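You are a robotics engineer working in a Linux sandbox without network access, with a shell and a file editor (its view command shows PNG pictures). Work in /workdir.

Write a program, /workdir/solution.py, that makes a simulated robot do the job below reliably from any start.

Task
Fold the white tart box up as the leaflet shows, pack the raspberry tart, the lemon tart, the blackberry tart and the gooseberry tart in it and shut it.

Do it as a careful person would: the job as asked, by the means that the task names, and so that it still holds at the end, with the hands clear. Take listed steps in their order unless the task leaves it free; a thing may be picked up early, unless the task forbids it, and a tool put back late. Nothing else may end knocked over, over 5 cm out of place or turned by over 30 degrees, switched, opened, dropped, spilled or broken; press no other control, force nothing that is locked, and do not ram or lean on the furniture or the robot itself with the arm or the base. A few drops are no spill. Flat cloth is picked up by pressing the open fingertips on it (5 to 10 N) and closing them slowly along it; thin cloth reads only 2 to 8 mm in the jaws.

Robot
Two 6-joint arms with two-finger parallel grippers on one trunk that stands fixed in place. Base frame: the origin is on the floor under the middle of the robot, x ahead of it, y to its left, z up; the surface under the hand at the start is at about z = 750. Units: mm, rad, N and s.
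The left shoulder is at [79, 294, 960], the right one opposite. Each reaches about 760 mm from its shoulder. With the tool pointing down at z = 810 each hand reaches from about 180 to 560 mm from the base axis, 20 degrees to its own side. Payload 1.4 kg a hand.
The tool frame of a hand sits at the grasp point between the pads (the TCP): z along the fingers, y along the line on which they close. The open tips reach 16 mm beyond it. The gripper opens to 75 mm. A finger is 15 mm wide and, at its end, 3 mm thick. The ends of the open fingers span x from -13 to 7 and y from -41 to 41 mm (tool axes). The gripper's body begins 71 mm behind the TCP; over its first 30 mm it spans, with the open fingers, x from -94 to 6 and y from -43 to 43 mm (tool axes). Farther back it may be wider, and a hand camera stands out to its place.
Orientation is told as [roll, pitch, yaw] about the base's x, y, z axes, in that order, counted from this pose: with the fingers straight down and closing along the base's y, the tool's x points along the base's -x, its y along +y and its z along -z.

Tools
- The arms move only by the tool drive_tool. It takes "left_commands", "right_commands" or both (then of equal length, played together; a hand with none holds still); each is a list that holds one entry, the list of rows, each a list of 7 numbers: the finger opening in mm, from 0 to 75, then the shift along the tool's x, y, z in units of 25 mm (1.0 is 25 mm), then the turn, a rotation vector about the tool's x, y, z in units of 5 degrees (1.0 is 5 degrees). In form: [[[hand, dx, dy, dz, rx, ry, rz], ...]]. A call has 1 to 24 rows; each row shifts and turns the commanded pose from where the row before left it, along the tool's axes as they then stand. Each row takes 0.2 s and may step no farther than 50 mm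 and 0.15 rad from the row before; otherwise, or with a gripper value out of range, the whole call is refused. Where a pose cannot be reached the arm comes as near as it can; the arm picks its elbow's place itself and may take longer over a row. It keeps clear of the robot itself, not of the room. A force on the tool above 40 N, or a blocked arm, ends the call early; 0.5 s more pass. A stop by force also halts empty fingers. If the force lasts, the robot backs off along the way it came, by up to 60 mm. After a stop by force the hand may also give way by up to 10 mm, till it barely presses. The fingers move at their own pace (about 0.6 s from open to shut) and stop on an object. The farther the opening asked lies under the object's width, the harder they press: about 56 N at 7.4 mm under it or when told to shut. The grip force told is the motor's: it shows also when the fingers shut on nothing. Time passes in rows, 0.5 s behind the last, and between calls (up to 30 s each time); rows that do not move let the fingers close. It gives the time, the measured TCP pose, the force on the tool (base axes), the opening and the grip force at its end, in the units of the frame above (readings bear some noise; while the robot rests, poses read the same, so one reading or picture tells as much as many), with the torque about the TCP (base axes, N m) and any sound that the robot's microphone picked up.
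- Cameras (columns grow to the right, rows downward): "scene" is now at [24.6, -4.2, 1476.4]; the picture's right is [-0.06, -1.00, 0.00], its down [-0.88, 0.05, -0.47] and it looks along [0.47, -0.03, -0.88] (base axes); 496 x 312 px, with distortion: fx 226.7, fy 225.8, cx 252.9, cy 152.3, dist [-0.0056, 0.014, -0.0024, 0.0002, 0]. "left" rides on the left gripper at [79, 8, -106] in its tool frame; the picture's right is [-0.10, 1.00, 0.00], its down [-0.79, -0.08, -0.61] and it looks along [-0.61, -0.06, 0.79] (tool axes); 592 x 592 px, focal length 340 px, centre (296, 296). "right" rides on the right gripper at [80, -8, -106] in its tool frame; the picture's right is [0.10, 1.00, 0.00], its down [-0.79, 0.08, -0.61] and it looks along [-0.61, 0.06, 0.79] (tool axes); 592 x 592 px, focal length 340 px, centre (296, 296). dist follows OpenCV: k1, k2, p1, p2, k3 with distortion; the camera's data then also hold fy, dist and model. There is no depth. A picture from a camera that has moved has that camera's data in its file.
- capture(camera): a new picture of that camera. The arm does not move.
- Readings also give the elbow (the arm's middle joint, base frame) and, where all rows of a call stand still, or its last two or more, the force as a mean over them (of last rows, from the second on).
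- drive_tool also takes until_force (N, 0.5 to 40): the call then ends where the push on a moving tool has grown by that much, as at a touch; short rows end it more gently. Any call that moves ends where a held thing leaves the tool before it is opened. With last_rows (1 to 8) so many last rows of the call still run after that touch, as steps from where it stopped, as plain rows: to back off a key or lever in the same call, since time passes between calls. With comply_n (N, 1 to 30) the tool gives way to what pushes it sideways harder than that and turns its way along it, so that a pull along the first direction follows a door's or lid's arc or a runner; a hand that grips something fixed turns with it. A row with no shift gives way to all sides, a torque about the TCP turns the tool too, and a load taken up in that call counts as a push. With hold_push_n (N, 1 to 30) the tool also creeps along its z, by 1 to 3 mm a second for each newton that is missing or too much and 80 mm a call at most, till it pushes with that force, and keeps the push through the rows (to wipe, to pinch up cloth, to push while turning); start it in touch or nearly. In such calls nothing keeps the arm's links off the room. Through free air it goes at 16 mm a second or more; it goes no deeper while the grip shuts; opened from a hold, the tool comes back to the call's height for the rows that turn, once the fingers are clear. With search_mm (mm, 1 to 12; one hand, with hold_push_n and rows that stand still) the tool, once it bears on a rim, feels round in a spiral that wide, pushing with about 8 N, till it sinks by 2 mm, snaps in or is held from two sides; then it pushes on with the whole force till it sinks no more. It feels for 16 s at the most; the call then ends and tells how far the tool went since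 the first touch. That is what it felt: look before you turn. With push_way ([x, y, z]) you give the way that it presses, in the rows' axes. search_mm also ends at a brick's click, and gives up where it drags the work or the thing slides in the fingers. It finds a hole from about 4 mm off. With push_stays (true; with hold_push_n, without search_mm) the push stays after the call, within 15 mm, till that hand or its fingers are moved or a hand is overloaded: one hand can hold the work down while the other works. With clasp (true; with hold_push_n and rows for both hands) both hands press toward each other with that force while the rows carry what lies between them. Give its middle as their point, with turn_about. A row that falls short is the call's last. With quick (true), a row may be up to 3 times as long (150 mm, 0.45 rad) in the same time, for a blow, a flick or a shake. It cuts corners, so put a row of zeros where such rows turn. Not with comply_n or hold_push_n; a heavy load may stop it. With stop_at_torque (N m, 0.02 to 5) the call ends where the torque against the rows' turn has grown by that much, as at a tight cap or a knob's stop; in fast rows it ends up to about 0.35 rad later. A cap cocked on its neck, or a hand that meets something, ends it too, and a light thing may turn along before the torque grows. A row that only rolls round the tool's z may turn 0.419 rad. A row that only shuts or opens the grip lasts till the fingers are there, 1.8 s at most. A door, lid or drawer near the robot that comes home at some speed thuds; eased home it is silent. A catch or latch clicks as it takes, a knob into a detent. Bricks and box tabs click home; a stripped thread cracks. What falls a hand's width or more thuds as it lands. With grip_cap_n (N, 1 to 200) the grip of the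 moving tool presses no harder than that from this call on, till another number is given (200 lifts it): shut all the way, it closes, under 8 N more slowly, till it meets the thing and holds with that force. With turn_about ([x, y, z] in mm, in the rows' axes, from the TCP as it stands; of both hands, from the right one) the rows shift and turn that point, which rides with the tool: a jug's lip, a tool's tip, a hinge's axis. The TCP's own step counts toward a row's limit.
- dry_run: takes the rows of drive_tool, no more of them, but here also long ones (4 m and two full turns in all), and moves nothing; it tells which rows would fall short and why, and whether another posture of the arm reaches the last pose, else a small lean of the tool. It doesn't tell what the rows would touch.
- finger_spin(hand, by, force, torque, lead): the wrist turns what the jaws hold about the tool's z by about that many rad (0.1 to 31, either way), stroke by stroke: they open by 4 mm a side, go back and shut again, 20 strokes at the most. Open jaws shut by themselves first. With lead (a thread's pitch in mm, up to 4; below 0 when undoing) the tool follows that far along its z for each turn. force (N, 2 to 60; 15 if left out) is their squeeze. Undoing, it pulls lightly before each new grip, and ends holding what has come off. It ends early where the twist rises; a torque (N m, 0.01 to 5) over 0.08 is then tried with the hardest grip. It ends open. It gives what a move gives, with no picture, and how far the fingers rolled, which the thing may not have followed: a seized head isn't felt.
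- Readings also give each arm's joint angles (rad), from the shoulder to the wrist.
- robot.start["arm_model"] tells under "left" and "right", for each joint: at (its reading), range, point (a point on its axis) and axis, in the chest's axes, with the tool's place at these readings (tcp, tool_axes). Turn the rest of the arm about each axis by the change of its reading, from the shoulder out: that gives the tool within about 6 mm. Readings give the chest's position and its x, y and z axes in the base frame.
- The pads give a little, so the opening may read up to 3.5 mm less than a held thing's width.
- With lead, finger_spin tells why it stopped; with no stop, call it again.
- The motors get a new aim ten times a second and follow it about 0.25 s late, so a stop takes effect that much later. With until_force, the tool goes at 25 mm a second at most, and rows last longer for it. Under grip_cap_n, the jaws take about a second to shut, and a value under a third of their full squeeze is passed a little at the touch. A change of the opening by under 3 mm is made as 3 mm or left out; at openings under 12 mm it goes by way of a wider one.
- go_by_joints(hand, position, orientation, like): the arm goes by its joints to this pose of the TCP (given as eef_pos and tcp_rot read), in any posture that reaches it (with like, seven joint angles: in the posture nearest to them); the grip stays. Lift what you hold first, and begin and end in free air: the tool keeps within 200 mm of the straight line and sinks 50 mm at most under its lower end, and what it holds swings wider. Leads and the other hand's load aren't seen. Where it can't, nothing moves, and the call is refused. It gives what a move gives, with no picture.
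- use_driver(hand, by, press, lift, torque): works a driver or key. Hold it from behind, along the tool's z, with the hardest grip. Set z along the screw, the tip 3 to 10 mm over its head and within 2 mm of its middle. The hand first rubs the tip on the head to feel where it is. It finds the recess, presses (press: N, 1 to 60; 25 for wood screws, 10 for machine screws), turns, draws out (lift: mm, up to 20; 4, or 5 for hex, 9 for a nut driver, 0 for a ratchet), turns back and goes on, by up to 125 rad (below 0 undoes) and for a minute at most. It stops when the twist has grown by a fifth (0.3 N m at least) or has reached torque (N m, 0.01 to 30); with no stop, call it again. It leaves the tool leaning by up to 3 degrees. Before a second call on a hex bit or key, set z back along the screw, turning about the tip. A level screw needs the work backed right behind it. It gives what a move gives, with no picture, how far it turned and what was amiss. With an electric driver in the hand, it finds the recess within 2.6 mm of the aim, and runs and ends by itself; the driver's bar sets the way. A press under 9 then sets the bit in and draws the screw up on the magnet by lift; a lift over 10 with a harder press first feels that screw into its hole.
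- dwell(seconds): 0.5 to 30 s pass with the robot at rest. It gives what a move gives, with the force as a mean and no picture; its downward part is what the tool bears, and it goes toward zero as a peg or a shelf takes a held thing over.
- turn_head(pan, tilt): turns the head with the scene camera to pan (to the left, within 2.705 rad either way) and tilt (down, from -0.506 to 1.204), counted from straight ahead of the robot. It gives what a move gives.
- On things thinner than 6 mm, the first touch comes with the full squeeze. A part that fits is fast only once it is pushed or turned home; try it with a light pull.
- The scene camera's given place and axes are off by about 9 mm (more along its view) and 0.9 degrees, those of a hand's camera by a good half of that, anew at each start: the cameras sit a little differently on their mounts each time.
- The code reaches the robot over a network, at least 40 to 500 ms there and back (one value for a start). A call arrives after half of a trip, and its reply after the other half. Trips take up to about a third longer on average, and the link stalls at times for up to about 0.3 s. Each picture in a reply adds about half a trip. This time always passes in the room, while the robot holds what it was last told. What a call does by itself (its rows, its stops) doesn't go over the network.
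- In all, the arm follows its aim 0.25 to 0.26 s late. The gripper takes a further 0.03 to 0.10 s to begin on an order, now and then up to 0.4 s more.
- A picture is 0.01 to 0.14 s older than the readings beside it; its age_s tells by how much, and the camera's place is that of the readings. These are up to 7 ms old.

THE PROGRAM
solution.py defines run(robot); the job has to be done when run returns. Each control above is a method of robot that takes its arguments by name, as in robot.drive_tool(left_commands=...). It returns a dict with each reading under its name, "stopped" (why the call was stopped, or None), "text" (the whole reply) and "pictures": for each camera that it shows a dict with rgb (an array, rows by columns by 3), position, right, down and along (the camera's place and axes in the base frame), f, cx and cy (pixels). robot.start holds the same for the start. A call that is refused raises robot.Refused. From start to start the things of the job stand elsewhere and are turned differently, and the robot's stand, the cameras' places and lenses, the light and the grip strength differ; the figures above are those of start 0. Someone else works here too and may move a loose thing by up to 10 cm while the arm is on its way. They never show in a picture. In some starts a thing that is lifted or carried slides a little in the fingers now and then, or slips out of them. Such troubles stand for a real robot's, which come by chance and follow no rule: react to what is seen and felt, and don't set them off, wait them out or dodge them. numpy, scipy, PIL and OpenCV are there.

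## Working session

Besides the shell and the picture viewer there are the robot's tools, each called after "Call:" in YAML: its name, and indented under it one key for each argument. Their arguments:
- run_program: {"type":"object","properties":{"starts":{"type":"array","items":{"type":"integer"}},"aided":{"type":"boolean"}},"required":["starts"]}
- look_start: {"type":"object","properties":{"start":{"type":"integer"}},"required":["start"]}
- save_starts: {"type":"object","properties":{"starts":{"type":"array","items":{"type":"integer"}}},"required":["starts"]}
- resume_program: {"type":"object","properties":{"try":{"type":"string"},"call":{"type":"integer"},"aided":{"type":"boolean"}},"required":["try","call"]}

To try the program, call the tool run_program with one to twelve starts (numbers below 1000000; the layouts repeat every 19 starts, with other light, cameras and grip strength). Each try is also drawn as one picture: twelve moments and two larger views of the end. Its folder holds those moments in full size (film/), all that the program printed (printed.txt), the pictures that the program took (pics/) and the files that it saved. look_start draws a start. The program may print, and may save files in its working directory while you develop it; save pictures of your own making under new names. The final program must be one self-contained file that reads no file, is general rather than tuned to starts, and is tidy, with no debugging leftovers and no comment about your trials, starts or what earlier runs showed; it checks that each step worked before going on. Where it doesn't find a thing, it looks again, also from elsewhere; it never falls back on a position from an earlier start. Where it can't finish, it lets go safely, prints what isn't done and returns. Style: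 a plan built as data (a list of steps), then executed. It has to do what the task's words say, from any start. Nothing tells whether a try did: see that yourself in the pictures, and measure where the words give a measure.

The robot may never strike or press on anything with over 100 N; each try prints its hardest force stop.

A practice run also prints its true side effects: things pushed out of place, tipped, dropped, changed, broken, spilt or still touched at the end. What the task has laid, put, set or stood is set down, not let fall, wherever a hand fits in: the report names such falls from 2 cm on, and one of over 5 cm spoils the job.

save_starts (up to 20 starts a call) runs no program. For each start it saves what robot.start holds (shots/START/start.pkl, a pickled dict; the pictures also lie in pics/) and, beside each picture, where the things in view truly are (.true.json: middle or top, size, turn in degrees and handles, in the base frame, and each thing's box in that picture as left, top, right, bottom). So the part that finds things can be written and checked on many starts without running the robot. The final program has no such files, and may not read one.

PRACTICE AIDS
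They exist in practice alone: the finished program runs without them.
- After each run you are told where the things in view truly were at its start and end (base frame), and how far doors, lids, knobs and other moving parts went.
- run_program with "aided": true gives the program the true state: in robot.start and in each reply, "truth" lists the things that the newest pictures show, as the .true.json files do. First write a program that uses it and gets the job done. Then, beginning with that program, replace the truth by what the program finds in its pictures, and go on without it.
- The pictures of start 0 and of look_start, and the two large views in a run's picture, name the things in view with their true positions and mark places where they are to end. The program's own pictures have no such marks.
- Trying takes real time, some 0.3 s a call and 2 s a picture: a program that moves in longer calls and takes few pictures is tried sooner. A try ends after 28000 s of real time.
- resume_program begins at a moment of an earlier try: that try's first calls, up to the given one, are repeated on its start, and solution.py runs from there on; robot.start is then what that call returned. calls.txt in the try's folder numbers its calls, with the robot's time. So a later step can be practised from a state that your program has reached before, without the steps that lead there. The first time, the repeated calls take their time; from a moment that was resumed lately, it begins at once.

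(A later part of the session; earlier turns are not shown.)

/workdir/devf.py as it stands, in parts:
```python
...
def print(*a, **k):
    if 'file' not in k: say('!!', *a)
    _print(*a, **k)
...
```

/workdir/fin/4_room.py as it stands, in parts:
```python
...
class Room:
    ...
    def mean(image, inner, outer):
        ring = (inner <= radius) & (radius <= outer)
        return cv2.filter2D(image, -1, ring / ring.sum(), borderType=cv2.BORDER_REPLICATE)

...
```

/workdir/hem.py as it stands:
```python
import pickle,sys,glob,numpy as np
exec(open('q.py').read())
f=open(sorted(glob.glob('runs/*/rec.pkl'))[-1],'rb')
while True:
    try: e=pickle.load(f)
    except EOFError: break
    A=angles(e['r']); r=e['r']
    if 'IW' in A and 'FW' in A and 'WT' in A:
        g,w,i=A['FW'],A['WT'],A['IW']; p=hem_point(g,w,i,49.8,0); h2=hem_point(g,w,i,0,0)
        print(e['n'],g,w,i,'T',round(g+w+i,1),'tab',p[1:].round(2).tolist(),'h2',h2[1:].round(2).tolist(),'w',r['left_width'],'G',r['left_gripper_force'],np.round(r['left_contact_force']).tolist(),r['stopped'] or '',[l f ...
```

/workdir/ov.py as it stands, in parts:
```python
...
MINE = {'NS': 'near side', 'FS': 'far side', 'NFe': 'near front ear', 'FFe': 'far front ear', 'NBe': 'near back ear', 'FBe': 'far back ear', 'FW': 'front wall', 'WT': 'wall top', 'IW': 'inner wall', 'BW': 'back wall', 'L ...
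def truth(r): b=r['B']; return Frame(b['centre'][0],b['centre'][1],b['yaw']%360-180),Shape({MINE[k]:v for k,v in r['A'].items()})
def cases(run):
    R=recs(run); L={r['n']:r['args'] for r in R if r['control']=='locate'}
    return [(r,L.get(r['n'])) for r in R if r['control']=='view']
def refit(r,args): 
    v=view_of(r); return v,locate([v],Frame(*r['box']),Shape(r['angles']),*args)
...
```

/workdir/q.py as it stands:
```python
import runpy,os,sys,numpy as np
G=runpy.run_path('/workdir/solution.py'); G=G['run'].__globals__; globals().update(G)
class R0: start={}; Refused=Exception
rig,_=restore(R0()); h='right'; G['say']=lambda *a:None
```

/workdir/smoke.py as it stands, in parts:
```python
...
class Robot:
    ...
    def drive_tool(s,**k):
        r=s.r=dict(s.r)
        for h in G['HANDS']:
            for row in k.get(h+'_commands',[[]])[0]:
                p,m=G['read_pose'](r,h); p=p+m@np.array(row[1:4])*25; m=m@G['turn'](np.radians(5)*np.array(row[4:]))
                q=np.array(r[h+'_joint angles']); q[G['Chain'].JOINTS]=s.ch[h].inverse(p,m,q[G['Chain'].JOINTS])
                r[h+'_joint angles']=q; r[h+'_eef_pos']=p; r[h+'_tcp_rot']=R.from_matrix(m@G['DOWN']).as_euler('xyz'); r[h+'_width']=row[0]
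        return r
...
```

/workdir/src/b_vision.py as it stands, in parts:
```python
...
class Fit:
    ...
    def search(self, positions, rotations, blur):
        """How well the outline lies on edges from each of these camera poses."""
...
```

```bash
cd /workdir; W=130 ./L 087 '^ #.* g\[|^\* (choose|beside)|^= .*r(12|25|15) ' 80
```

```text
--- 087_start14
!! stand one side up: the far side is not in the jaws
= #57 scene r140 share0.99 len1076 moved[-6,3,-1] err[0,-1,0] cam[0,0,0] NS=-0/0 FS=59/13
? #59 locate failed r20 B[347,-204,-19] FS13
= #61 hand r20 share0.99 len372 moved[0,-3,0] err[0,-4,-1] cam[0,0,1] NS=0/0 FS=11/13
= #77 hand r45 share0.63 len352 moved[-13,2,1] err[6,-3,-1] cam[0,0,-4] FS=64/20
* best_place [338,-204,-18]->[338,-204,-18] hint(385, -230, -10) worth[20] space0 
!! stand one side up: the far side is not in the jaws
= #85 scene r140 share1.00 len1028 moved[-21,10,0] err[0,0,-1] cam[0,0,0] NS=3/0 FS=51/20
= #87 hand r20 share0.68 len376 moved[1,2,0] err[1,1,-1] cam[0,0,2] NS=3/0 FS=17/20
 #95 dwell B[329,-201,-17] FS89
= #98 hand r45 share0.98 len336 moved[-14,3,1] err[2,-2,0] cam[0,0,0] FS=47/44
* best_place [320,-198,-16]->[385,-230,-10] hint(385, -230, -10) worth[20] space68 
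!! stand one side up: the far side is not in the jaws
= #107 scene r140 share1.00 len864 moved[-26,6,3] err[3,-1,-1] cam[0,0,0] NS=0/0 FS=58/51
= #109 hand r20 share0.80 len428 moved[-2,-1,0] err[1,-2,-1] cam[0,0,2] NS=1/0 FS=47/51
* best_place [292,-194,-13]->[385,-230,-10] hint(385, -230, -10) worth[20] space68 
* take_side_to right comfort49 cost0 far side al0 lean0 f1 
 #117 dwell B[369,-232,-10] FBe-30 FFe-30 FS149
= #122 hand r45 share0.99 len888 moved[-1,1,0] err[3,-1,0] cam[0,0,-2] FS=93/88
== 3 stand the other side up #122 t287 B[381,-228,-10] FBe-14 FFe-14 FS88
* best_place [384,-229,-10]->[384,-229,-10] hint(385, -225, -10) worth[20] space66 
= #138 hand r45 share0.98 len388 moved[0,-2,0] err[4,-3,0] cam[0,0,-3] NS=19/20
* best_place [384,-231,-10]->[384,-231,-10] hint(385, -225, -10) worth[20] space68 
 #145 dwell B[382,-229,-10] FBe-14 FFe-14 FS88 NS88
= #148 hand r45 share1.00 len348 moved[14,-4,-1] err[4,-3,0] cam[0,0,-2] NS=47/46
* best_place [398,-235,-11]->[405,-215,-28] hint(360, -215, -20) worth[18] space15 
* take_side_to right comfort27 cost2 near side al0 lean-40 f-1 
 #155 dwell B[406,-215,-28] FBe-14 FFe-14 FS88 NBe-30 NFe-30 NS149
= #160 hand r45 share0.89 len740 moved[-3,-3,0] err[3,-4,0] cam[0,0,0] NS=92/88
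== 4 turn the four ears in #160 t401 B[399,-214,-28] FBe-14 FFe-14 FS88 NBe-14 NFe-14 NS88
* best_place [402,-218,-28]->[390,-260,0] hint(390, -260, 0) worth[20,20,20,20,20] space92 
= #168 hand r40 share0.91 len476 moved[-4,5,-1] err[-2,-3,0] cam[0,0,-2]
 #179 dwell B[389,-252,0] FBe-14 FFe139 FS92 NBe-14 NFe-14 NS88
 #189 dwell B[386,-254,-2] FBe126 FFe80 FS88 NBe-14 NFe-14 NS88
 #199 dwell B[386,-255,-2] FBe74 FFe80 FS87 NBe140 NFe-14 NS89
 #215 dwell B[376,-252,-4] FBe74 FFe80 FS87 NBe81 NFe138 NS90
! travel gap left 1
= #223 hand r45 share0.97 len468 moved[-9,0,-2] err[3,-3,0] cam[0,0,0] NFe=82/79 FFe=81/80 NBe=82/81 FBe=82/74
== 5 raise the front wall #223 t571 B[376,-252,-5] FBe74 FFe80 FS87 NBe81 NFe79 NS88
* best_place [379,-255,-5]->[375,-275,5] hint(390, -275, 5) worth[18] space75 
* take_side_to right comfort21 cost2 near side al45 lean-30 f-1 
 #232 dwell B[373,-208,-5]z842 BW-2 FBe74 FFe88 FS83 FW78 NBe81 NFe87 NS83
? #238 locate failed r45 B[370,-278,6] FBe74 FFe81 FS83 FW42 NBe81 NFe85 NS88
= #240 hand r45 share0.97 len400 moved[-1,-2,0] err[4,1,-1] cam[0,0,-1] FS=90/83 FBe=82/74 FW=42/42
== 6 lock the inner wall #240 t620 B[370,-278,6] FBe74 FFe81 FS83 FW42 NBe81 NFe85 NS88
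* best_place [374,-277,5]->[380,-185,-10] hint(380, -185, -10) worth[20,20] space63 
= #248 hand r40 share0.95 len244 moved[1,0,0] err[3,-5,0] cam[0,0,0] FS=91/83 FBe=82/74
 #264 dwell B[378,-180,-10] FBe74 FFe89 FS90 FW74 IW11 NBe81 NFe89 NS90 WT94
 #274 dwell B[378,-179,-10] FBe74 FFe90 FS90 FW89 IW61 NBe81 NFe90 NS90 WT97
 #277 dwell B[378,-180,-10] FBe74 FFe90 FS90 FW91 IW112 NBe81 NFe90 NS90 WT68
!! lock the inner wall: the tabs have not clicked
= #289 scene r140 share0.72 len1468 moved[-4,18,0] err[-1,-2,0] cam[0,0,1] NFe=82/90 FFe=82/90 FBe=82/74 FW=89/90 WT=-0/76 IW=-0/1
= #292 hand r20 share0.98 len724 moved[7,1,-1] err[7,-1,0] cam[0,0,-1] NFe=82/90 FFe=82/90 FBe=82/74 FW=88/90 WT=7/76 IW=1/103
* best_place [385,-181,-10]->[385,-181,-10] hint(380, -185, -10) worth[20,20] space65 
? #299 locate failed r15 B[378,-180,-10] FBe74 FFe90 FS90 FW90 IW102 NBe81 NFe90 NS90 WT77
!#307  heard: click, click
 #310 dwell B[378,-175,-10] FBe74 FFe90 FS90 FW89 IW98 NBe81 NFe90 NS90 WT81
 #320 dwell B[379,-173,-10] FBe74 FFe90 FS90 FW90 IW100 NBe81 NFe90 NS90 WT81
 #323 dwell B[380,-172,-10] FBe74 FFe90 FS90 FW90 IW99 NBe81 NFe90 NS90 WT81
!! lock the inner wall: the tabs have not clicked
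= #337 scene r140 share0.71 len1492 moved[-8,8,0] err[-3,-1,0] cam[0,0,1] NFe=83/90 FFe=83/90 FBe=82/74 FW=90/90 WT=-1/81 IW=-0/98
= #340 hand r20 share0.97 len736 moved[9,-1,-1] err[6,-1,-1] cam[-1,0,-2] NFe=83/90 FFe=83/90 FBe=82/74 FW=89/90 WT=7/81 IW=1/98
* best_place [386,-173,-11]->[386,-173,-11] hint(380, -185, -10) worth[20,20] space65 
? #347 locate failed r15 B[380,-172,-10] FBe74 FFe90 FS90 FW90 IW98 NBe81 NFe90 NS90 WT81
 #358 dwell B[380,-168,-11] FBe74 FFe90 FS90 FW89 IW98 NBe81 NFe90 NS90 WT81
 #368 dwell B[381,-165,-11] FBe74 FFe90 FS90 FW90 IW99 NBe81 NFe90 NS90 WT81
 #371 dwell B[381,-165,-11] FBe74 FFe90 FS90 FW90 IW99 NBe81 NFe90 NS90 WT81
!! lock the inner wall: the tabs have not clicked
= #385 scene r140 share0.73 len1536 moved[-7,8,0] err[-2,-1,0] cam[0,0,0] NFe=83/90 FFe=83/90 FBe=82/74 FW=91/90 WT=-0/81 IW=-0/98
= #388 hand r20 share0.96 len692 moved[8,0,-1] err[7,-1,0] cam[-1,0,-2] NFe=83/90 FFe=83/90 FBe=82/74 FW=89/90 WT=7/81 IW=1/98
* best_place [388,-166,-11]->[388,-166,-11] hint(380, -185, -10) worth[20,20] space65 
? #395 locate failed r15 B[381,-165,-11] FBe74 FFe90 FS90 FW90 IW98 NBe81 NFe90 NS90 WT81
 #406 dwell B[382,-159,-11] FBe74 FFe90 FS90 FW89 IW98 NBe81 NFe90 NS90 WT81
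 #416 dwell B[383,-157,-11] FBe74 FFe90 FS90 FW90 IW99 NBe81 NFe90 NS90 WT81
 #419 dwell B[384,-156,-11] FBe74 FFe90 FS90 FW90 IW99 NBe81 NFe90 NS90 WT82
!! lock the inner wall: the tabs have not clicked
= #433 scene r140 share0.74 len1632 moved[-7,11,0] err[-3,1,0] cam[0,0,0] NFe=83/90 FFe=83/90 FBe=82/74 FW=92/90 WT=2/81 IW=-2/98
= #435 hand r20 share0.94 len716 moved[8,-3,-1] err[5,-2,-1] cam[-1,0,-3] NFe=83/90 FFe=83/90 FBe=82/74 FW=89/90 WT=6/81 IW=0/98
!! Not done: lock the inner wall; raise the back wall
== end #436 t1050 B[384,-156,-11] FBe74 FFe90 FS90 FW90 IW98 NBe81 NFe90 NS90 WT81
```

```bash
cd /workdir; cat > N <<'E'
#!/bin/bash
# N RUN from to [sed]: log lines between two call numbers; truth shown only where it changes
python3 - "$@" <<'P'
import sys,glob,re
f=sorted(glob.glob(f'/workdir/runs/{sys.argv[1]}*/log.txt'))[-1]; n=0; last={}; a,b=int(sys.argv[2]),int(sys.argv[3])
for l in open(f):
    m=re.search(r'#(\d+)',l); n=int(m[1]) if m else n
    if a<=n<=b:
        w=l.split(); o=[]
        for x in w:
            m=re.fullmatch(r'(B)(\[.*)|(FBe|FFe|NBe|NFe|FS|NS|FWg|FW|WT|IW|BW|LID|NW|FL)(-?\d+)',x)
            if m:
                k=m[1] or m[3]
                if last.get(k)==x: continue
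                last[k]=x
            o.append(x)
        print(re.sub(r'\.\d G',' G',' '.join(o))[:150])
P
E
chmod +x N; ./N 087 34 116
```

```text
== 2 stand one side up #34 t60 B[350,-206,-19]
* choose right comfort64 cost0 far side al0 lean0 f1
#35 r g[104,0,33] e[0,1,-1] w74 G0 F[-5,-3,1]
= #36 hand r25 share0.97 len424 moved[2,-1,0] err[4,-2,0] cam[0,0,0]
#37 r g[104,0,8] e[1,1,0] w74 G0 F[-6,-3,2]
= #38 hand r12 share0.99 len312 moved[0,0,0] err[4,-2,0] cam[0,0,0]
#39 r g[104,0,7] e[1,2,1] w74 G0 F[-2,-1,1]
#40 r g[104,0,7] e[0,0,0] w74 G0 F[3,3,0]
#41 r g[104,0,2] e[-1,-1,1] w74 G0 F[2,1,26]
#42 r g[102,0,2] e[-1,0,2] w70 G5 F[-3,-2,16] B[351,-206,-19]
#43 r g[100,0,2] e[1,1,2] w69 G11 F[5,2,20]
#45 r g[96,0,18] e[-15,0,-11] w0 G0 F[-1,-1,4] B[354,-207,-19] FS13
#46 r g[99,0,20] e[4,0,2] w74 G0 F[0,-1,12] B[347,-204,-19]
#47 r g[104,0,33] e[1,2,-2] w74 G0 F[1,1,-2]
#48 r g[-93,79,34] e[-1,-2,0] w74 G0 F[2,4,-2]
= #49 hand r45 share0.70 len364 moved[-1,1,0] err[6,-4,0] cam[0,0,-4] FS=64/13
* best_place [353,-208,-19]->[353,-208,-19] hint(385, -230, -10) worth[20] space0
#50 r g[103,0,81] e[-1,1,0] w55 G0 F[-5,-2,0]
? #51 locate failed r25
#52 r g[103,0,26] e[-2,0,1] w55 G0 F[-1,1,3]
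#53 r g[87,0,30] e[-1,1,0] w0 G39 F[4,3,-1]
!! stand one side up: the far side is not in the jaws
#54 r g[87,0,30] e[-1,1,0] w60 G0 F[-1,-2,0]
#55 r g[87,0,100] e[-1,1,0] w60 G0 F[1,1,-2]
#56 r g[-54,-222,180] e[0,0,-1] w74 G0 F[4,-1,0]
= #57 scene r140 share0.99 len1076 moved[-6,3,-1] err[0,-1,0] cam[0,0,0] NS=-0/0 FS=59/13
#58 l g[0,158,34] e[-2,1,3] w74 G0 F[-8,3,0]
? #59 locate failed r20
#60 l g[0,231,66] e[-1,-1,-3] w74 G0 F[7,-2,-2]
= #61 hand r20 share0.99 len372 moved[0,-3,0] err[0,-4,-1] cam[0,0,1] NS=0/0 FS=11/13
* choose right comfort65 cost-11 far side al0 lean0 f1
#62 l g[-315,533,180] e[0,-4,0] w74 G0 F[3,2,1]
#63 r g[104,0,33] e[-2,5,-1] w74 G0 F[-3,-2,2]
= #64 hand r25 share0.97 len432 moved[3,2,1] err[3,-2,0] cam[0,0,0]
#65 r g[104,0,9] e[0,2,1] w74 G0 F[-4,-3,1]
= #66 hand r12 share0.99 len268 moved[0,0,0] err[4,-2,0] cam[0,0,0]
#67 r g[104,0,8] e[0,2,0] w74 G0 F[-5,-4,2]
#68 r g[104,0,8] e[0,0,0] w74 G0 F[4,3,-1]
#69 r g[104,0,3] e[-2,0,1] w74 G0 F[1,1,25]
#70 r g[101,0,3] e[-1,1,2] w69 G5 F[4,3,22] FS14
#71 r g[96,0,3] e[3,3,2] w67 G10 F[5,2,19] FS15
#73 r g[94,0,18] e[1,3,0] w42 G10 F[2,-1,12] B[333,-201,-18] FS34
#74 r g[100,0,21] e[5,2,3] w74 G0 F[1,-2,10] B[332,-201,-18] FS20
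#75 r g[104,0,33] e[2,3,1] w74 G0 F[1,1,-2] B[332,-201,-17]
#76 r g[-93,79,34] e[-2,-1,0] w74 G0 F[3,4,-2]
= #77 hand r45 share0.63 len352 moved[-13,2,1] err[6,-3,-1] cam[0,0,-4] FS=64/20
* best_place [338,-204,-18]->[338,-204,-18] hint(385, -230, -10) worth[20] space0
#78 r g[104,0,80] e[-2,2,2] w55 G0 F[-3,-1,0]
= #79 hand r25 share0.48 len240 moved[15,-7,0] err[21,-10,0] cam[-1,0,-2] FS=63/20
#80 r g[104,0,25] e[0,-1,1] w55 G0 F[0,0,3]
#81 r g[87,0,30] e[-1,-1,-2] w0 G41 F[5,3,0]
!! stand one side up: the far side is not in the jaws
#82 r g[87,0,30] e[-1,-1,-2] w60 G0 F[1,0,-1]
#83 r g[87,0,100] e[-1,1,-1] w60 G0 F[1,-1,-3]
#84 r g[-61,-217,180] e[-4,1,-1] w74 G0 F[3,-1,1]
= #85 scene r140 share1.00 len1028 moved[-21,10,0] err[0,0,-1] cam[0,0,0] NS=3/0 FS=51/20
#86 l g[0,158,34] e[0,2,0] w74 G0 F[-5,2,2]
= #87 hand r20 share0.68 len376 moved[1,2,0] err[1,1,-1] cam[0,0,2] NS=3/0 FS=17/20
* choose right comfort68 cost-17 far side al0 lean0 f1
#88 l g[-281,540,180] e[0,-1,2] w74 G0 F[3,2,0]
#89 r g[104,0,33] e[-2,3,2] w74 G0 F[-4,-3,1]
= #90 hand r25 share1.00 len420 moved[1,-1,0] err[2,0,-1] cam[0,0,0]
#91 r g[106,0,4] e[-2,3,1] w74 G0 F[0,0,2]
#92 r g[112,0,4] e[-2,2,1] w50 G0 F[-5,-2,2] B[328,-200,-17]
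#94 r g[88,0,38] e[-4,2,-1] w1 G53 F[5,2,-1] B[329,-201,-18] FS88
#95 dwell B[329,-201,-17] FS89
#96 r g[115,0,75] e[-3,2,-1] w50 G0 F[0,1,-2] B[318,-196,-16] FS44
#97 r g[112,-119,86] e[-5,1,0] w74 G0 F[4,2,-1]
= #98 hand r45 share0.98 len336 moved[-14,3,1] err[2,-2,0] cam[0,0,0] FS=47/44
* best_place [320,-198,-16]->[385,-230,-10] hint(385, -230, -10) worth[20] space68
#99 r g[113,0,74] e[0,3,0] w55 G0 F[-4,-3,0]
= #100 hand r25 share1.00 len456 moved[0,-1,0] err[2,-3,0] cam[0,0,2]
#101 r g[113,0,19] e[-2,2,2] w55 G0 F[0,0,2]
#102 r g[87,0,30] e[0,3,4] w2 G16 F[4,3,8] B[317,-196,-16] FS89
#103 r g[87,0,30] e[-5,1,7] w7 G53 F[0,2,15] B[293,-192,-12] FS63
!! stand one side up: the far side is not in the jaws
#104 r g[87,0,30] e[-1,4,1] w59 G0 F[1,1,2] B[291,-192,-12] FS51
#105 r g[87,0,100] e[-1,2,1] w59 G0 F[0,1,-3]
#106 r g[-32,-218,180] e[-1,-1,1] w74 G0 F[3,-1,1]
= #107 scene r140 share1.00 len864 moved[-26,6,3] err[3,-1,-1] cam[0,0,0] NS=0/0 FS=58/51
#108 l g[0,158,34] e[-1,-1,2] w74 G0 F[-5,3,0]
= #109 hand r20 share0.80 len428 moved[-2,-1,0] err[1,-2,-1] cam[0,0,2] NS=1/0 FS=47/51
* best_place [292,-194,-13]->[385,-230,-10] hint(385, -230, -10) worth[20] space68
#110 l g[-194,565,180] e[1,-2,0] w74 G0 F[3,2,2]
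#111 r g[113,0,74] e[-2,3,-1] w55 G0 F[-4,-3,0]
= #112 hand r25 share0.97 len420 moved[-1,2,0] err[0,0,-1] cam[0,0,2]
#113 r g[113,0,19] e[-2,3,1] w55 G0 F[0,0,3]
#114 r g[86,0,30] e[-3,3,0] w2 G40 F[4,3,-1] B[285,-190,-12] FS88
#115 r g[186,-13,30] e[-3,1,2] w2 G40 F[-6,-2,1] B[378,-227,-11]z755 FS87
* take_side_to right comfort49 cost0 far side al0 lean0 f1
#116 r g[62,0,16] e[-3,-3,2] w4 G50 F[-2,3,14] B[369,-231,-10] FBe-11 FFe-11 FS144
```

```bash
cd /workdir; ./N 087 223 311; grep -n "def soften_path" -B22 -A32 crease.py hem.py | cut -d- -f3- | cut -c1-200 | head -90
```

```text
= #223 hand r45 share0.97 len468 moved[-9,0,-2] err[3,-3,0] cam[0,0,0] NFe=82/79 FFe=81/80 NBe=82/81 FBe=82/74
== 5 raise the front wall #223 t571 B[376,-252,-5] FBe74 FFe80 FS87 NBe81 NFe79 NS88
* best_place [379,-255,-5]->[375,-275,5] hint(390, -275, 5) worth[18] space75
#224 r g[-86,18,76] e[-2,-1,-1] w55 G0 F[0,-1,2]
= #225 hand r25 share0.97 len376 moved[0,5,0] err[2,2,0] cam[0,0,3] FBe=82/74
#226 r g[-86,45,28] e[-7,-1,0] w55 G0 F[0,-1,2]
#227 r g[-87,45,28] e[-3,0,-2] w2 G53 F[-2,-1,0] B[373,-252,-5] NS90
#228 r g[-94,5,28] e[-1,-1,-2] w2 G53 F[-3,1,2] B[372,-277,5]
* take_side_to right comfort21 cost2 near side al45 lean-30 f-1
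#229 r g[-84,45,28] e[8,1,-1] w2 G54 F[-4,-1,5] B[385,-276,5] NS92
#230 r g[-84,70,51] e[14,14,-4] w2 G53 F[0,-2,6] B[386,-242,3]z800 BW-2 FW32 NFe87 NS91
#231 r g[-84,108,53] e[7,1,0] w2 G53 F[0,-2,12] B[373,-208,-5]z841 FFe87 FS83 FW77 NS83
#232 dwell B[373,-208,-5]z842 FFe88 FW78
#234 r g[-84,45,28] e[8,-3,-1] w2 G53 F[-4,3,6] B[384,-279,5] FFe81 FW42 NFe88 NS92
#235 r g[-86,45,28] e[-4,-2,-2] w2 G53 F[3,2,1] B[370,-278,6] NFe87 NS90
#236 r g[-86,18,76] e[3,-1,-2] w40 G0 F[1,1,-2] NFe85 NS88
#237 r g[-137,46,86] e[-2,0,-1] w74 G0 F[0,-1,-3]
? #238 locate failed r45
#239 r g[-115,-154,66] e[-3,2,-2] w74 G0 F[-1,4,1]
= #240 hand r45 share0.97 len400 moved[-1,-2,0] err[4,1,-1] cam[0,0,-1] FS=90/83 FBe=82/74 FW=42/42
== 6 lock the inner wall #240 t620
* best_place [374,-277,5]->[380,-185,-10] hint(380, -185, -10) worth[20,20] space63
* choose right comfort68 cost0 near side al0 lean0 f-1
#241 r g[-86,0,83] e[-1,0,-1] w55 G0 F[4,0,-1]
= #242 hand r25 share0.96 len256 moved[-2,-4,1] err[2,-3,0] cam[0,0,0] FS=90/83 FBe=82/74
#243 r g[-86,0,28] e[-2,0,-1] w55 G0 F[0,0,2]
#244 r g[-86,0,28] e[1,1,-2] w2 G53 F[-3,-1,2] B[371,-277,6] NFe86 NS89
#245 r g[-66,118,28] e[0,0,-1] w2 G53 F[-3,-3,0] B[379,-181,-10] NFe85
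#246 r g[-86,0,28] e[0,0,0] w2 G53 F[-4,-3,1] B[378,-180,-10] NFe86
#247 r g[-85,0,83] e[-1,2,-2] w40 G0 F[-1,0,-3] NFe85 NS88
= #248 hand r40 share0.95 len244 moved[1,0,0] err[3,-5,0] cam[0,0,0] FS=91/83 FBe=82/74
* beside right comfort86 cost3 z[0,26,-97] x[-100,0,0] at[0,-45,3] gap43
#249 r g[0,-45,78] e[-1,-1,-2] w0 G41 F[-5,-1,0]
#250 r g[0,-45,18] e[-3,0,-2] w0 G41 F[0,0,1]
#251 r g[0,-45,3] e[-2,1,2] w0 G41 F[0,-3,27]
#252 l g[0,195,99] e[-5,1,-4] w0 G41 F[-3,0,2]
= #253 hand r15 share0.68 len440 moved[1,-15,0] err[3,-20,0] cam[0,2,0] FS=91/83 FBe=82/74
#254 l g[0,160,39] e[0,2,0] w0 G41 F[-5,3,3] FW45 NFe84
#255 l g[0,145,61] e[1,1,0] w0 G40 F[1,1,-5] FFe84 FW61 NFe86 NS87
#256 l g[0,123,79] e[0,-3,1] w0 G41 F[0,2,-4] FFe88 FW84 IW2 NFe89 NS86 WT3
#257 l g[0,89,87] e[2,2,-3] w0 G41 F[-6,8,2] FFe92 FW91 IW12 NFe94 WT22
#258 l g[0,71,81] e[2,3,-3] w0 G41 F[-6,8,2] FFe96 NFe100 WT46
#259 l g[0,63,68] e[1,2,0] w0 G41 F[-4,6,4] FFe98 FS84 WT63
#260 l g[0,69,60] e[2,-2,0] w0 G40 F[-2,2,5] FFe94 FS86 FW87 NFe93 NS87 WT76
#261 l g[0,81,57] e[0,-1,0] w0 G40 F[4,-4,2] FFe89 FS88 FW81 IW11 NFe89 NS88 WT88
#262 l g[0,94,54] e[0,-6,2] w0 G41 F[4,-7,3] FS90 FW77 NS90 WT92
#263 l g[0,102,49] e[0,-11,5] w0 G41 F[3,-7,4] FW75 WT94
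#264 dwell FW74
#265 l g[0,147,89] e[-2,-1,-1] w0 G41 F[4,-3,-2] FFe86 FS88 FW51 IW2 NFe86 NS88 WT55
#266 l g[0,139,62] e[-2,-1,-1] w30 G0 F[0,1,4] FW56 WT65
#267 l g[0,108,62] e[-1,2,-2] w38 G0 F[-4,4,1] B[378,-179,-10] FFe88 FS87 FW78 NFe88 NS87 WT66
#268 l g[0,89,49] e[0,2,-2] w55 G0 F[-2,2,3] FFe92 FS88 FW90 IW5 NFe92 NS88 WT77
#269 l g[0,83,37] e[0,7,-3] w58 G1 F[-4,5,4] FFe93 FS90 FW91 IW10 NFe93 NS90 WT93
#270 l g[0,86,27] e[-1,7,-5] w58 G2 F[-4,2,5] IW22 NFe92 WT98
#271 l g[0,89,21] e[0,11,-5] w50 G1 F[-3,1,4] FFe92 IW42 NFe91
#272 l g[0,93,20] e[-1,9,-3] w36 G2 F[-4,2,2] FFe90 FW90 IW52 NFe90
#273 l g[0,96,19] e[-2,8,-2] w27 G4 F[-3,1,0] IW60
#274 dwell FW89 IW61 WT97
#275 l g[0,88,18] e[-5,19,-1] w13 G11 F[7,-1,4] FFe91 FW90 IW108 NFe91 WT69
#276 l g[0,88,18] e[-5,20,0] w11 G49 F[-2,10,3] FFe90 FW91 IW111 NFe90
#277 dwell B[378,-180,-10] IW112 WT68
#278 l g[0,88,18] e[-5,20,0] w11 G27 F[0,6,1] FW90 IW111 WT69
#279 l g[0,88,18] e[-5,19,-1] w11 G16 F[1,6,1]
#280 l g[0,88,18] e[-5,19,-1] w11 G12 F[2,6,3] IW110 WT70
#281 l g[0,88,18] e[-5,19,-1] w11 G7 F[0,6,0] WT71
#282 l g[0,88,18] e[-5,19,-1] w11 G7 F[0,6,2] IW109
#283 l g[0,88,18] e[-4,18,0] w16 G2 F[1,5,1] IW104 WT75
#284 l g[0,88,18] e[-1,5,0] w59 G0 F[-4,7,0] IW103 WT76
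#285 l g[0,88,98] e[2,1,-5] w59 G0 F[1,-1,-3]
#286 r g[-4,-30,83] e[0,3,-3] w0 G41 F[0,0,-2]
!! lock the inner wall: the tabs have not clicked
#287 l g[-250,566,180] e[0,-1,-1] w74 G0 F[3,2,2]
#288 r g[-116,-222,180] e[0,2,-2] w74 G0 F[3,0,2]
= #289 scene r140 share0.72 len1468 moved[-4,18,0] err[-1,-2,0] cam[0,0,1] NFe=82/90 FFe=82/90 FBe=82/74 FW=89/90 WT=-0/76 IW=-0/103
#291 l g[-137,69,112] e[-3,1,1] w74 G0 F[-6,6,-1]
= #292 hand r20 share0.98 len724 moved[7,1,-1] err[7,-1,0] cam[0,0,-1] NFe=82/90 FFe=82/90 FBe=82/74 FW=88/90 WT=7/76 IW=1/103
* best_place [385,-181,-10]->[385,-181,-10] hint(380, -185, -10) worth[20,20] space65
#294 l g[-257,543,180] e[1,-1,-1] w74 G0 F[2,1,2]
* beside right comfort86 cost3 z[0,26,-97] x[-100,0,0] at[0,-45,3] gap44
#295 r g[0,-45,78] e[-3,-1,0] w0 G37 F[-5,-2,0]
#296 r g[0,-45,18] e[-3,1,-1] w0 G37 F[0,0,2]
#297 r g[0,-45,3] e[-2,1,2] w0 G36 F[3,-3,24]
#298 l g[0,146,137] e[-2,2,-3] w0 G37 F[-5,1,1] IW102 WT77
? #299 locate failed r15
#300 l g[0,111,77] e[-2,-1,1] w0 G37 F[-4,2,2]
#301 l g[0,86,81] e[-3,-2,1] w0 G37 F[-4,2,1]
#302 l g[0,123,79] e[-4,-5,3] w0 G38 F[5,-2,-2] B[378,-179,-10]
#303 l g[0,89,87] e[-2,-4,3] w0 G37 F[-5,2,0]
#304 l g[0,71,81] e[-1,-2,1] w0 G37 F[-5,3,2]
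#305 l g[0,63,68] e[-3,0,-3] w0 G37 F[-4,3,2]
#306 l g[0,69,60] e[-7,9,-9] w0 G37 F[-6,4,2]
!#307 heard: click, click
#307 l g[0,81,57] e[-5,-1,-5] w0 G37 F[6,-7,-2] FW89 IW99 WT80
#308 l g[0,94,54] e[-5,-10,0] w0 G37 F[5,-11,-2]
#309 l g[0,102,49] e[-5,-14,4] w0 G37 F[4,-12,1] B[378,-176,-10] IW98 WT81
#310 dwell B[378,-175,-10]
#311 l g[0,147,89] e[-1,0,-1] w0 G37 F[5,-3,-2] FW90
    return Pose(np.array([x,93.1,z])-dirv(-psi)*w/2,about(EX,-psi)@c.R,w-under,[0,-bias,-down])
def rolled(d,lean,x=0,s=25,F=8,jaws=0,bias=4):
    c=Crease('',[0,0],[0,1],1,False,lean); w=(9.8+s*np.sin(np.radians(d)))/np.cos(np.radians(d)); R=about(EX,d)
    return Pose(np.array([x,93.1,51])+R@np.array([0,-w/2,-s]),R@c.R,jaws,[0,-bias,-F])
def hem_point(g,wt,iw,r,off):
    h2=np.array([0,91.6,1.5])+48.9*dirv(g)+6.8*dirv(g+wt); T=g+wt+iw
    return h2+r*dirv(T)+off*dirv(T-90)
def over_path(g0,lean,x=0,bias=4,r=33,z=22):
    c=Crease('',[0,0],[0,1],1,False,lean); P=[]; B=np.array([x,93.1,z])
    for g,wt,iw,rr,F,w in ((g0-10,0,0,22,0,0),(g0+8,1,1,24,1,0),(68,3,3,28,2,24),(90,6,5,r,2,56),(90,32,10,r,3,62),(90,52,12,r,3,62)):
        U=hem_point(g,wt,iw,rr,3.5)+EX*x; P.append(Pose(U+dirv(-50)*w/2,about(EX,-50)@c.R,w,dirv(g+wt+iw+90)*F))
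    for wt,iw,down in ((72,12,4),(85,18,5),(88,40,5),(88,62,4),(85,80,3),(88,91,2)):
        T=90+wt+iw; U=hem_point(90,wt,iw,r,1.5)+EX*x; e=B-U; psi=np.degrees(np.arctan2(-e[2],e[1]))
        if psi<0: psi=0; e[2]=0
        P.append(Pose(U+e/2,about(EX,-psi)@c.R,np.linalg.norm(e),[0,-bias*min(1,.3+(T-172)/50),-down]))
    return P
def insist(rig,h,p,**k):
    for _ in range(3):
        if rig.go(h,p,**k) or 'left the tool' not in rig.reply['stopped']: return
def hem_pose(c,x,g,wt,iw,r,psi,w,push):
    U=hem_point(g,wt,iw,r,3.5 if w==0 else 2)+EX*x
    return Pose(U+dirv(-psi)*w/2,about(EX,-psi)@c.R,w,push)
crease.py:376:def soften_path(g0,lean,x=0):
    c=Crease('',[0,0],[0,1],1,False,lean); P=[]
    for g,wt,iw,r,F,psi in ((g0-10,0,0,22,0,50),(g0+8,1,1,24,1,50),(68,3,3,28,2,50),(90,6,5,30,2,50),(90,32,10,30,2,45),(88,58,12,28,2,40)):
        P.append(hem_pose(c,x,g,wt,iw,r,psi,0,dirv(g+wt+iw+90)*F))
    for g,wt,iw,F in ((80,80,10,4),(65,95,7,5),(50,106,4,6),(38,114,2,6)):
        P.append(hem_pose(c,x,g,wt,iw,26,35,0,[0,.5,-F]))
    return P
def rpin(rig,others,N=12):
    o=[]; Q=[]; q=None
    for p in others: q=first_joints(rig,'left',p) if q is None else rig.joints_for('left',p,q); Q.append(q)
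    for yaw in range(0,360,45):
        for l in (0,15,30):
            p=Pose([0,-45,3],about(EX,l)@attitude(yaw),0); m,q=margin(rig,'right',[p.but(shift=EZ*90),p])
            if q is None: continue
            g=min(gap_between(rig.arms['right'].balls(q,0),rig.arms['left'].balls(k,P.width))-28 for k,P in zip(Q,others))
            o.append((min(m,g,30)-abs(l)/5,round(m),round(g),yaw,l,p))
    o=max(o,key=lambda x:x[0]); say('rpin',o[1:-1]); p=o[-1]; travel(rig,'right',p.but(shift=EZ*70)); pin(rig,'right',p.tip,p.rotation,N,0)
def close_path(lean,x=0,r=32,z=20):
    c=Crease('',[0,0],[0,1],1,False,lean); P=[]
    for g,wt,iw,F,psi,w in ((38,58,2,0,35,30),(60,70,3,1,35,40),(78,80,5,2,30,55),(86,90,10,4,25,60),(88,90,30,5,20,60),(90,90,55,5,10,50),(90,90,75,5,0,36),(90,90,90,5,-3,26)):
        P.append(hem_pose(c,x,g,wt,iw,r,psi,w,dirv(g+wt+iw+90)*F-EZ*F*.3*(iw>40)))
    return P
def piece_table():
    T=[]
    for name,panel in PANELS.items():
        for piece in panel[3]:
            a=np.array(piece,float); e=np.roll(a,-1,0)-a; n=np.c_[e[:,1],-e[:,0]]/np.linalg.norm(e,axis=1)[:,None]
            n*=np.sign(((a-a.mean(0))*n).sum(1))[:,None]; T.append((name,n,(a*n).sum(1)))
    return T
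PIECES=piece_table()
def card_gap(shape,p,skip=(),who=False):
    b=hand_balls(p.width+3); c=(b[:,:3]-TIP)@p.rotation.T+p.tip; o=[((c[:,2]-b[:,3]).min(),'table')]
    for name,n,d in PIECES:
```

```bash
cd /workdir; python3 ov.py 087 49,59,238,253,292,299 400 full
```

```text
59 Trouble('the box is not where it should be')
238 Trouble('the box is not where it should be')
299 Trouble('the box is not where it should be')
```

View /workdir/v/a.png

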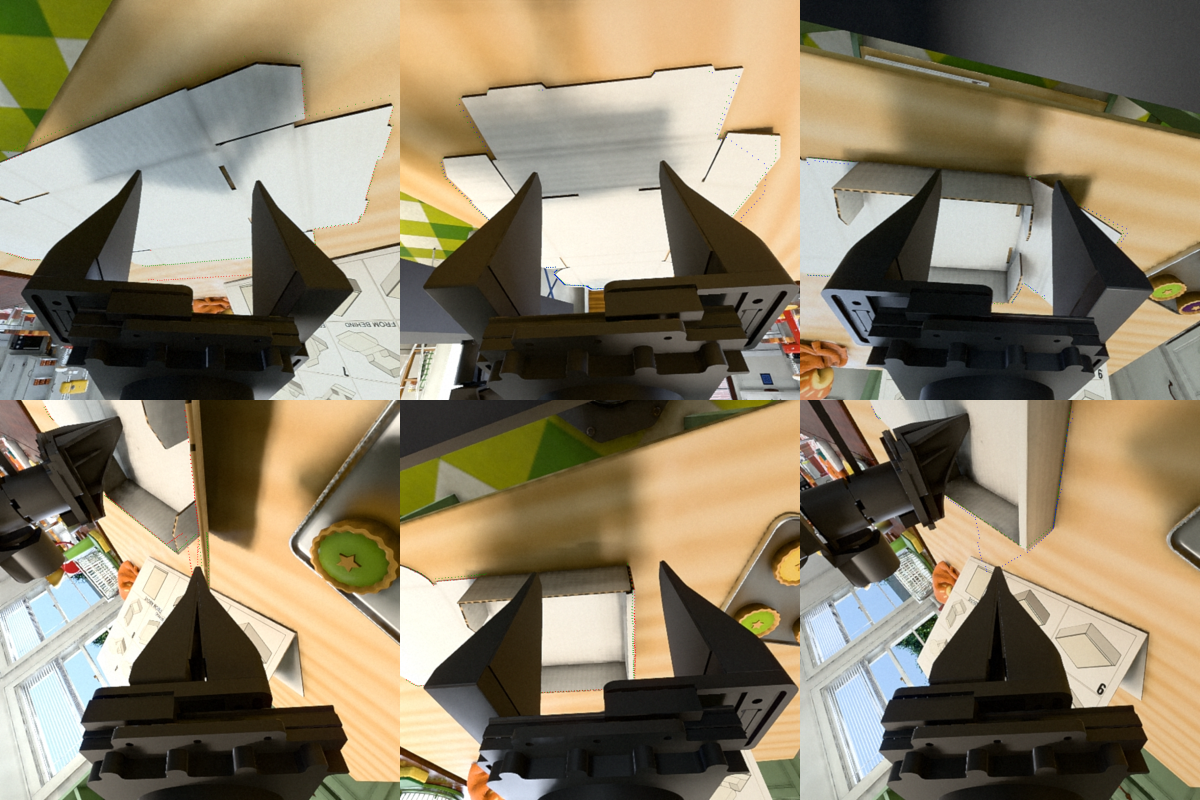

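```bash
cd /workdir; cat > solution.py <<'E'
def run(robot):
    def d(w,n,**k):
        r=robot.drive_tool(right_commands=[[[w,0,0,0,0,0,0]]*n],**k); print(w,k,r['right_width'],r['right_gripper_force'],round(r['t'],1),end='; ')
    d(0,3); d(0,2,grip_cap_n=50); d(0,3); d(0,3,grip_cap_n=200); d(0,3); d(0,3,grip_cap_n=45);d(0,3)
E
```

```text
(no output)
```

Call:
resume_program:
  try: "087_start14"
  call: 102

```text
start 14: the program ran to its end; ended at 237 s after 7 calls; force stops 0; side effects: tart box left side is still touched; picture: runs/088_start14/film.png
truly, at the start (base frame, mm): white tart box middle [350.0, -206.0, 751.0], turned 161.0 degrees; raspberry tart middle [378.0, 179.0, 763.0], turned -114.0 degrees; white tart box inside top [349.0, -208.0, 753.0], turned 161.0 degrees; lemon tart middle [343.0, 100.0, 763.0], turned -114.0 degrees; blackberry tart middle [456.0, 145.0, 763.0], turned -114.0 degrees; gooseberry tart middle [422.0, 66.0, 763.0], turned -114.0 degrees; small baking sheet middle [400.0, 123.0, 755.0], turned -114.0 degrees; white tart box right front ear middle [284.0, -59.0, 751.0], turned to -0.0 degrees (shut 90.0, open 0.0); white tart box right side middle [245.0, -170.0, 751.0], turned to 0.0 degrees (shut 90.0, open 0.0); white tart box front wall middle [388.0, -96.0, 751.0], turned to -0.0 degrees (shut 90.0, open 0.0); white tart box wall top middle [397.0, -70.0, 751.0], turned to -0.0 degrees (shut 90.0, open 0.0); white tart box inner wall middle [406.0, -44.0, 751.0], turned to 0.0 degrees (shut 90.0, open 0.0); white tart box right back ear middle [207.0, -279.0, 751.0], turned to 0.0 degrees (shut 90.0, open 0.0); white tart box left front ear middle [493.0, -131.0, 751.0], turned to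 -0.0 degrees (shut 90.0, open 0.0); white tart box left side middle [455.0, -242.0, 751.0], turned to 0.0 degrees (shut 90.0, open 0.0); white tart box back wall middle [312.0, -316.0, 751.0], turned to -0.0 degrees (shut 90.0, open 0.0)
truly, at the end (base frame, mm): white tart box middle [317.0, -196.0, 751.0], turned 164.0 degrees; raspberry tart middle [378.0, 179.0, 763.0], turned -114.0 degrees; white tart box inside top [316.0, -197.0, 753.0], turned 164.0 degrees; lemon tart middle [343.0, 100.0, 763.0], turned -114.0 degrees; blackberry tart middle [456.0, 145.0, 763.0], turned -114.0 degrees; gooseberry tart middle [422.0, 66.0, 763.0], turned -114.0 degrees; white tart box left side middle [400.0, -219.0, 776.0], turned to 90.0 degrees (shut 90.0, open 0.0); white tart box left front ear middle [432.0, -106.0, 776.0], turned to -0.0 degrees (shut 90.0, open 0.0); white tart box left back ear middle [369.0, -330.0, 776.0], turned to 0.0 degrees (shut 90.0, open 0.0); white tart box front wall middle [348.0, -84.0, 752.0], turned to 0.0 degrees (shut 90.0, open 0.0); white tart box back wall middle [286.0, -308.0, 752.0], turned to 0.0 degrees (shut 90.0, open 0.0); white tart box wall top middle [355.0, -57.0, 752.0], turned to -0.0 degrees (shut 90.0, open 0.0); white tart box inner wall middle [363.0, -30.0, 752.0], turned to -0.0 degrees (shut 90.0, open 0.0); white tart box right side middle [210.0, -166.0, 752.0], turned to 0.2 degrees (shut 90.0, open 0.0); white tart box right front ear middle [241.0, -53.0, 752.0], turned to 0.1 degrees (shut 90.0, open 0.0); white tart box right back ear middle [179.0, -278.0, 752.0], turned to 0.0 degrees (shut 90.0, open 0.0)
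truly, parts that move: white tart box right front ear turns from 90 (shut) to 0 (open) degrees: -0 at the start, -0 to 0.1 on the way, 0.1 at the end; white tart box right side turns from 90 (shut) to 0 (open) degrees: 0 at the start, 0 to 0.2 on the way, 0.2 at the end; white tart box front wall turns from 90 (shut) to 0 (open) degrees: -0 at the start, -0 to 0.2 on the way, 0 at the end; white tart box wall top turns from 90 (shut) to 0 (open) degrees: -0 at the start, -0 to -0 on the way, -0 at the end; white tart box inner wall turns from 90 (shut) to 0 (open) degrees: 0 at the start, 0 to 0 on the way, -0 at the end; white tart box right back ear turns from 90 (shut) to 0 (open) degrees: 0 at the start, 0 to 0 on the way, 0 at the end; white tart box left front ear turns from 90 (shut) to 0 (open) degrees: -0 at the start, -0 to -0 on the way, -0 at the end; white tart box left side turns from 90 (shut) to 0 (open) degrees: 0 at the start, 0 to 90 on the way, 90 at the end
0 {} 2.7 15.1 229.3; 0 {'grip_cap_n': 50} 2.7 15.1 230.3; 0 {} 2.7 15.4 231.5; 0 {'grip_cap_n': 200} 2.7 15.5 232.7; 0 {} 2.7 14.9 234.1; 0 {'grip_cap_n': 45} 2.3 52.9 235.3; 0 {} 2.3 52.3 236.5;
```

```bash
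cd /workdir
cat > ev.py <<'E'
"""ev.py RUN..: replays all recorded locate calls; prints the bad ones"""
exec(open('/workdir/ov.py').read().split("if sys.argv[0]")[0])
INV={v:k for k,v in MINE.items()}; n=bad=fail=0; t0=time.time(); E=[]; P=[]
for run in [d.split('/')[-1] for a in sys.argv[1:] for d in sorted(glob.glob(f'/workdir/runs/{a}*'))]:
    for r,args in cases(run):
        if not args or not r['B'] or r['step']<2: continue
        box,shape=truth(r); known={MINE[k] for k in r['A']}
        wrong=[k for k in known if k not in args[2] and abs(r['angles'][k]-shape[k])>15]
        if wrong: continue
        n+=1
        try: v,f=refit(r,args)
        except Trouble: fail+=1; print(run,r['n'],r['camera'],'fail',args[0],list(args[2])); continue
        e=f.box.values-box.values; a={INV[k]:(round(f.shape[k]),round(shape[k])) for k in args[2] if k in known}; E+=[x-y for x,y in a.values()]; P.append(e)
        if np.hypot(*e[:2])>10 or abs(e[2])>3 or any(abs(x-y)>9 for x,y in a.values()): bad+=1; print(run,r['n'],r['camera'],args[0],e.round(),a,'share %.2f len %.0f'%(getattr(f,'share',None) or f.shares[0],getattr(f,'length',None) or f.lengths[0]))
print(n,'cases',bad,'bad',fail,'failed; median angle err %.1f'%np.median(np.abs(E)),'place rms',np.sqrt(np.mean(np.square(P),0)),'%.1fs each'%((time.time()-t0)/n))
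E
python3 ev.py 086 087
```

```text
087_start14 49 right 45 [ 6. -4.  0.] {'FS': (64, 13)} share 0.70 len 364
087_start14 57 scene 140 [ 0. -1. -0.] {'FS': (59, 13), 'NS': (0, 0)} share 0.99 len 1076
087_start14 59 left fail 20 ['far side', 'near side']
087_start14 77 right 45 [ 6. -3. -1.] {'FS': (64, 20)} share 0.63 len 352
087_start14 85 scene 140 [ 0. -0. -1.] {'FS': (51, 20), 'NS': (3, 0)} share 1.00 len 1028
087_start14 238 right fail 45 ['front wall']
087_start14 253 left 15 [  3. -20.   0.] {} share 0.68 len 440
087_start14 289 scene 140 [-1. -2.  0.] {'FW': (89, 90), 'WT': (0, 76), 'IW': (0, 103)} share 0.72 len 1468
087_start14 292 left 20 [ 7. -1. -0.] {'FW': (88, 90), 'WT': (7, 76), 'IW': (1, 103)} share 0.98 len 724
087_start14 337 scene 140 [-3. -1. -0.] {'FW': (90, 90), 'WT': (-1, 81), 'IW': (0, 98)} share 0.71 len 1492
087_start14 340 left 20 [ 6. -1. -1.] {'FW': (89, 90), 'WT': (7, 81), 'IW': (1, 98)} share 0.97 len 736
087_start14 385 scene 140 [-2. -1.  0.] {'FW': (91, 90), 'WT': (0, 81), 'IW': (0, 98)} share 0.73 len 1536
087_start14 388 left 20 [ 7. -1. -0.] {'FW': (89, 90), 'WT': (7, 81), 'IW': (1, 98)} share 0.96 len 692
087_start14 433 scene 140 [-3.  1. -0.] {'FW': (92, 90), 'WT': (2, 81), 'IW': (-2, 98)} share 0.74 len 1632
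087_start14 435 left 20 [ 5. -2. -1.] {'FW': (89, 90), 'WT': (6, 81), 'IW': (0, 98)} share 0.94 len 716
85 cases 13 bad 2 failed; median angle err 3.0 place rms [3.2 3.2 0.5] 0.2s each
```

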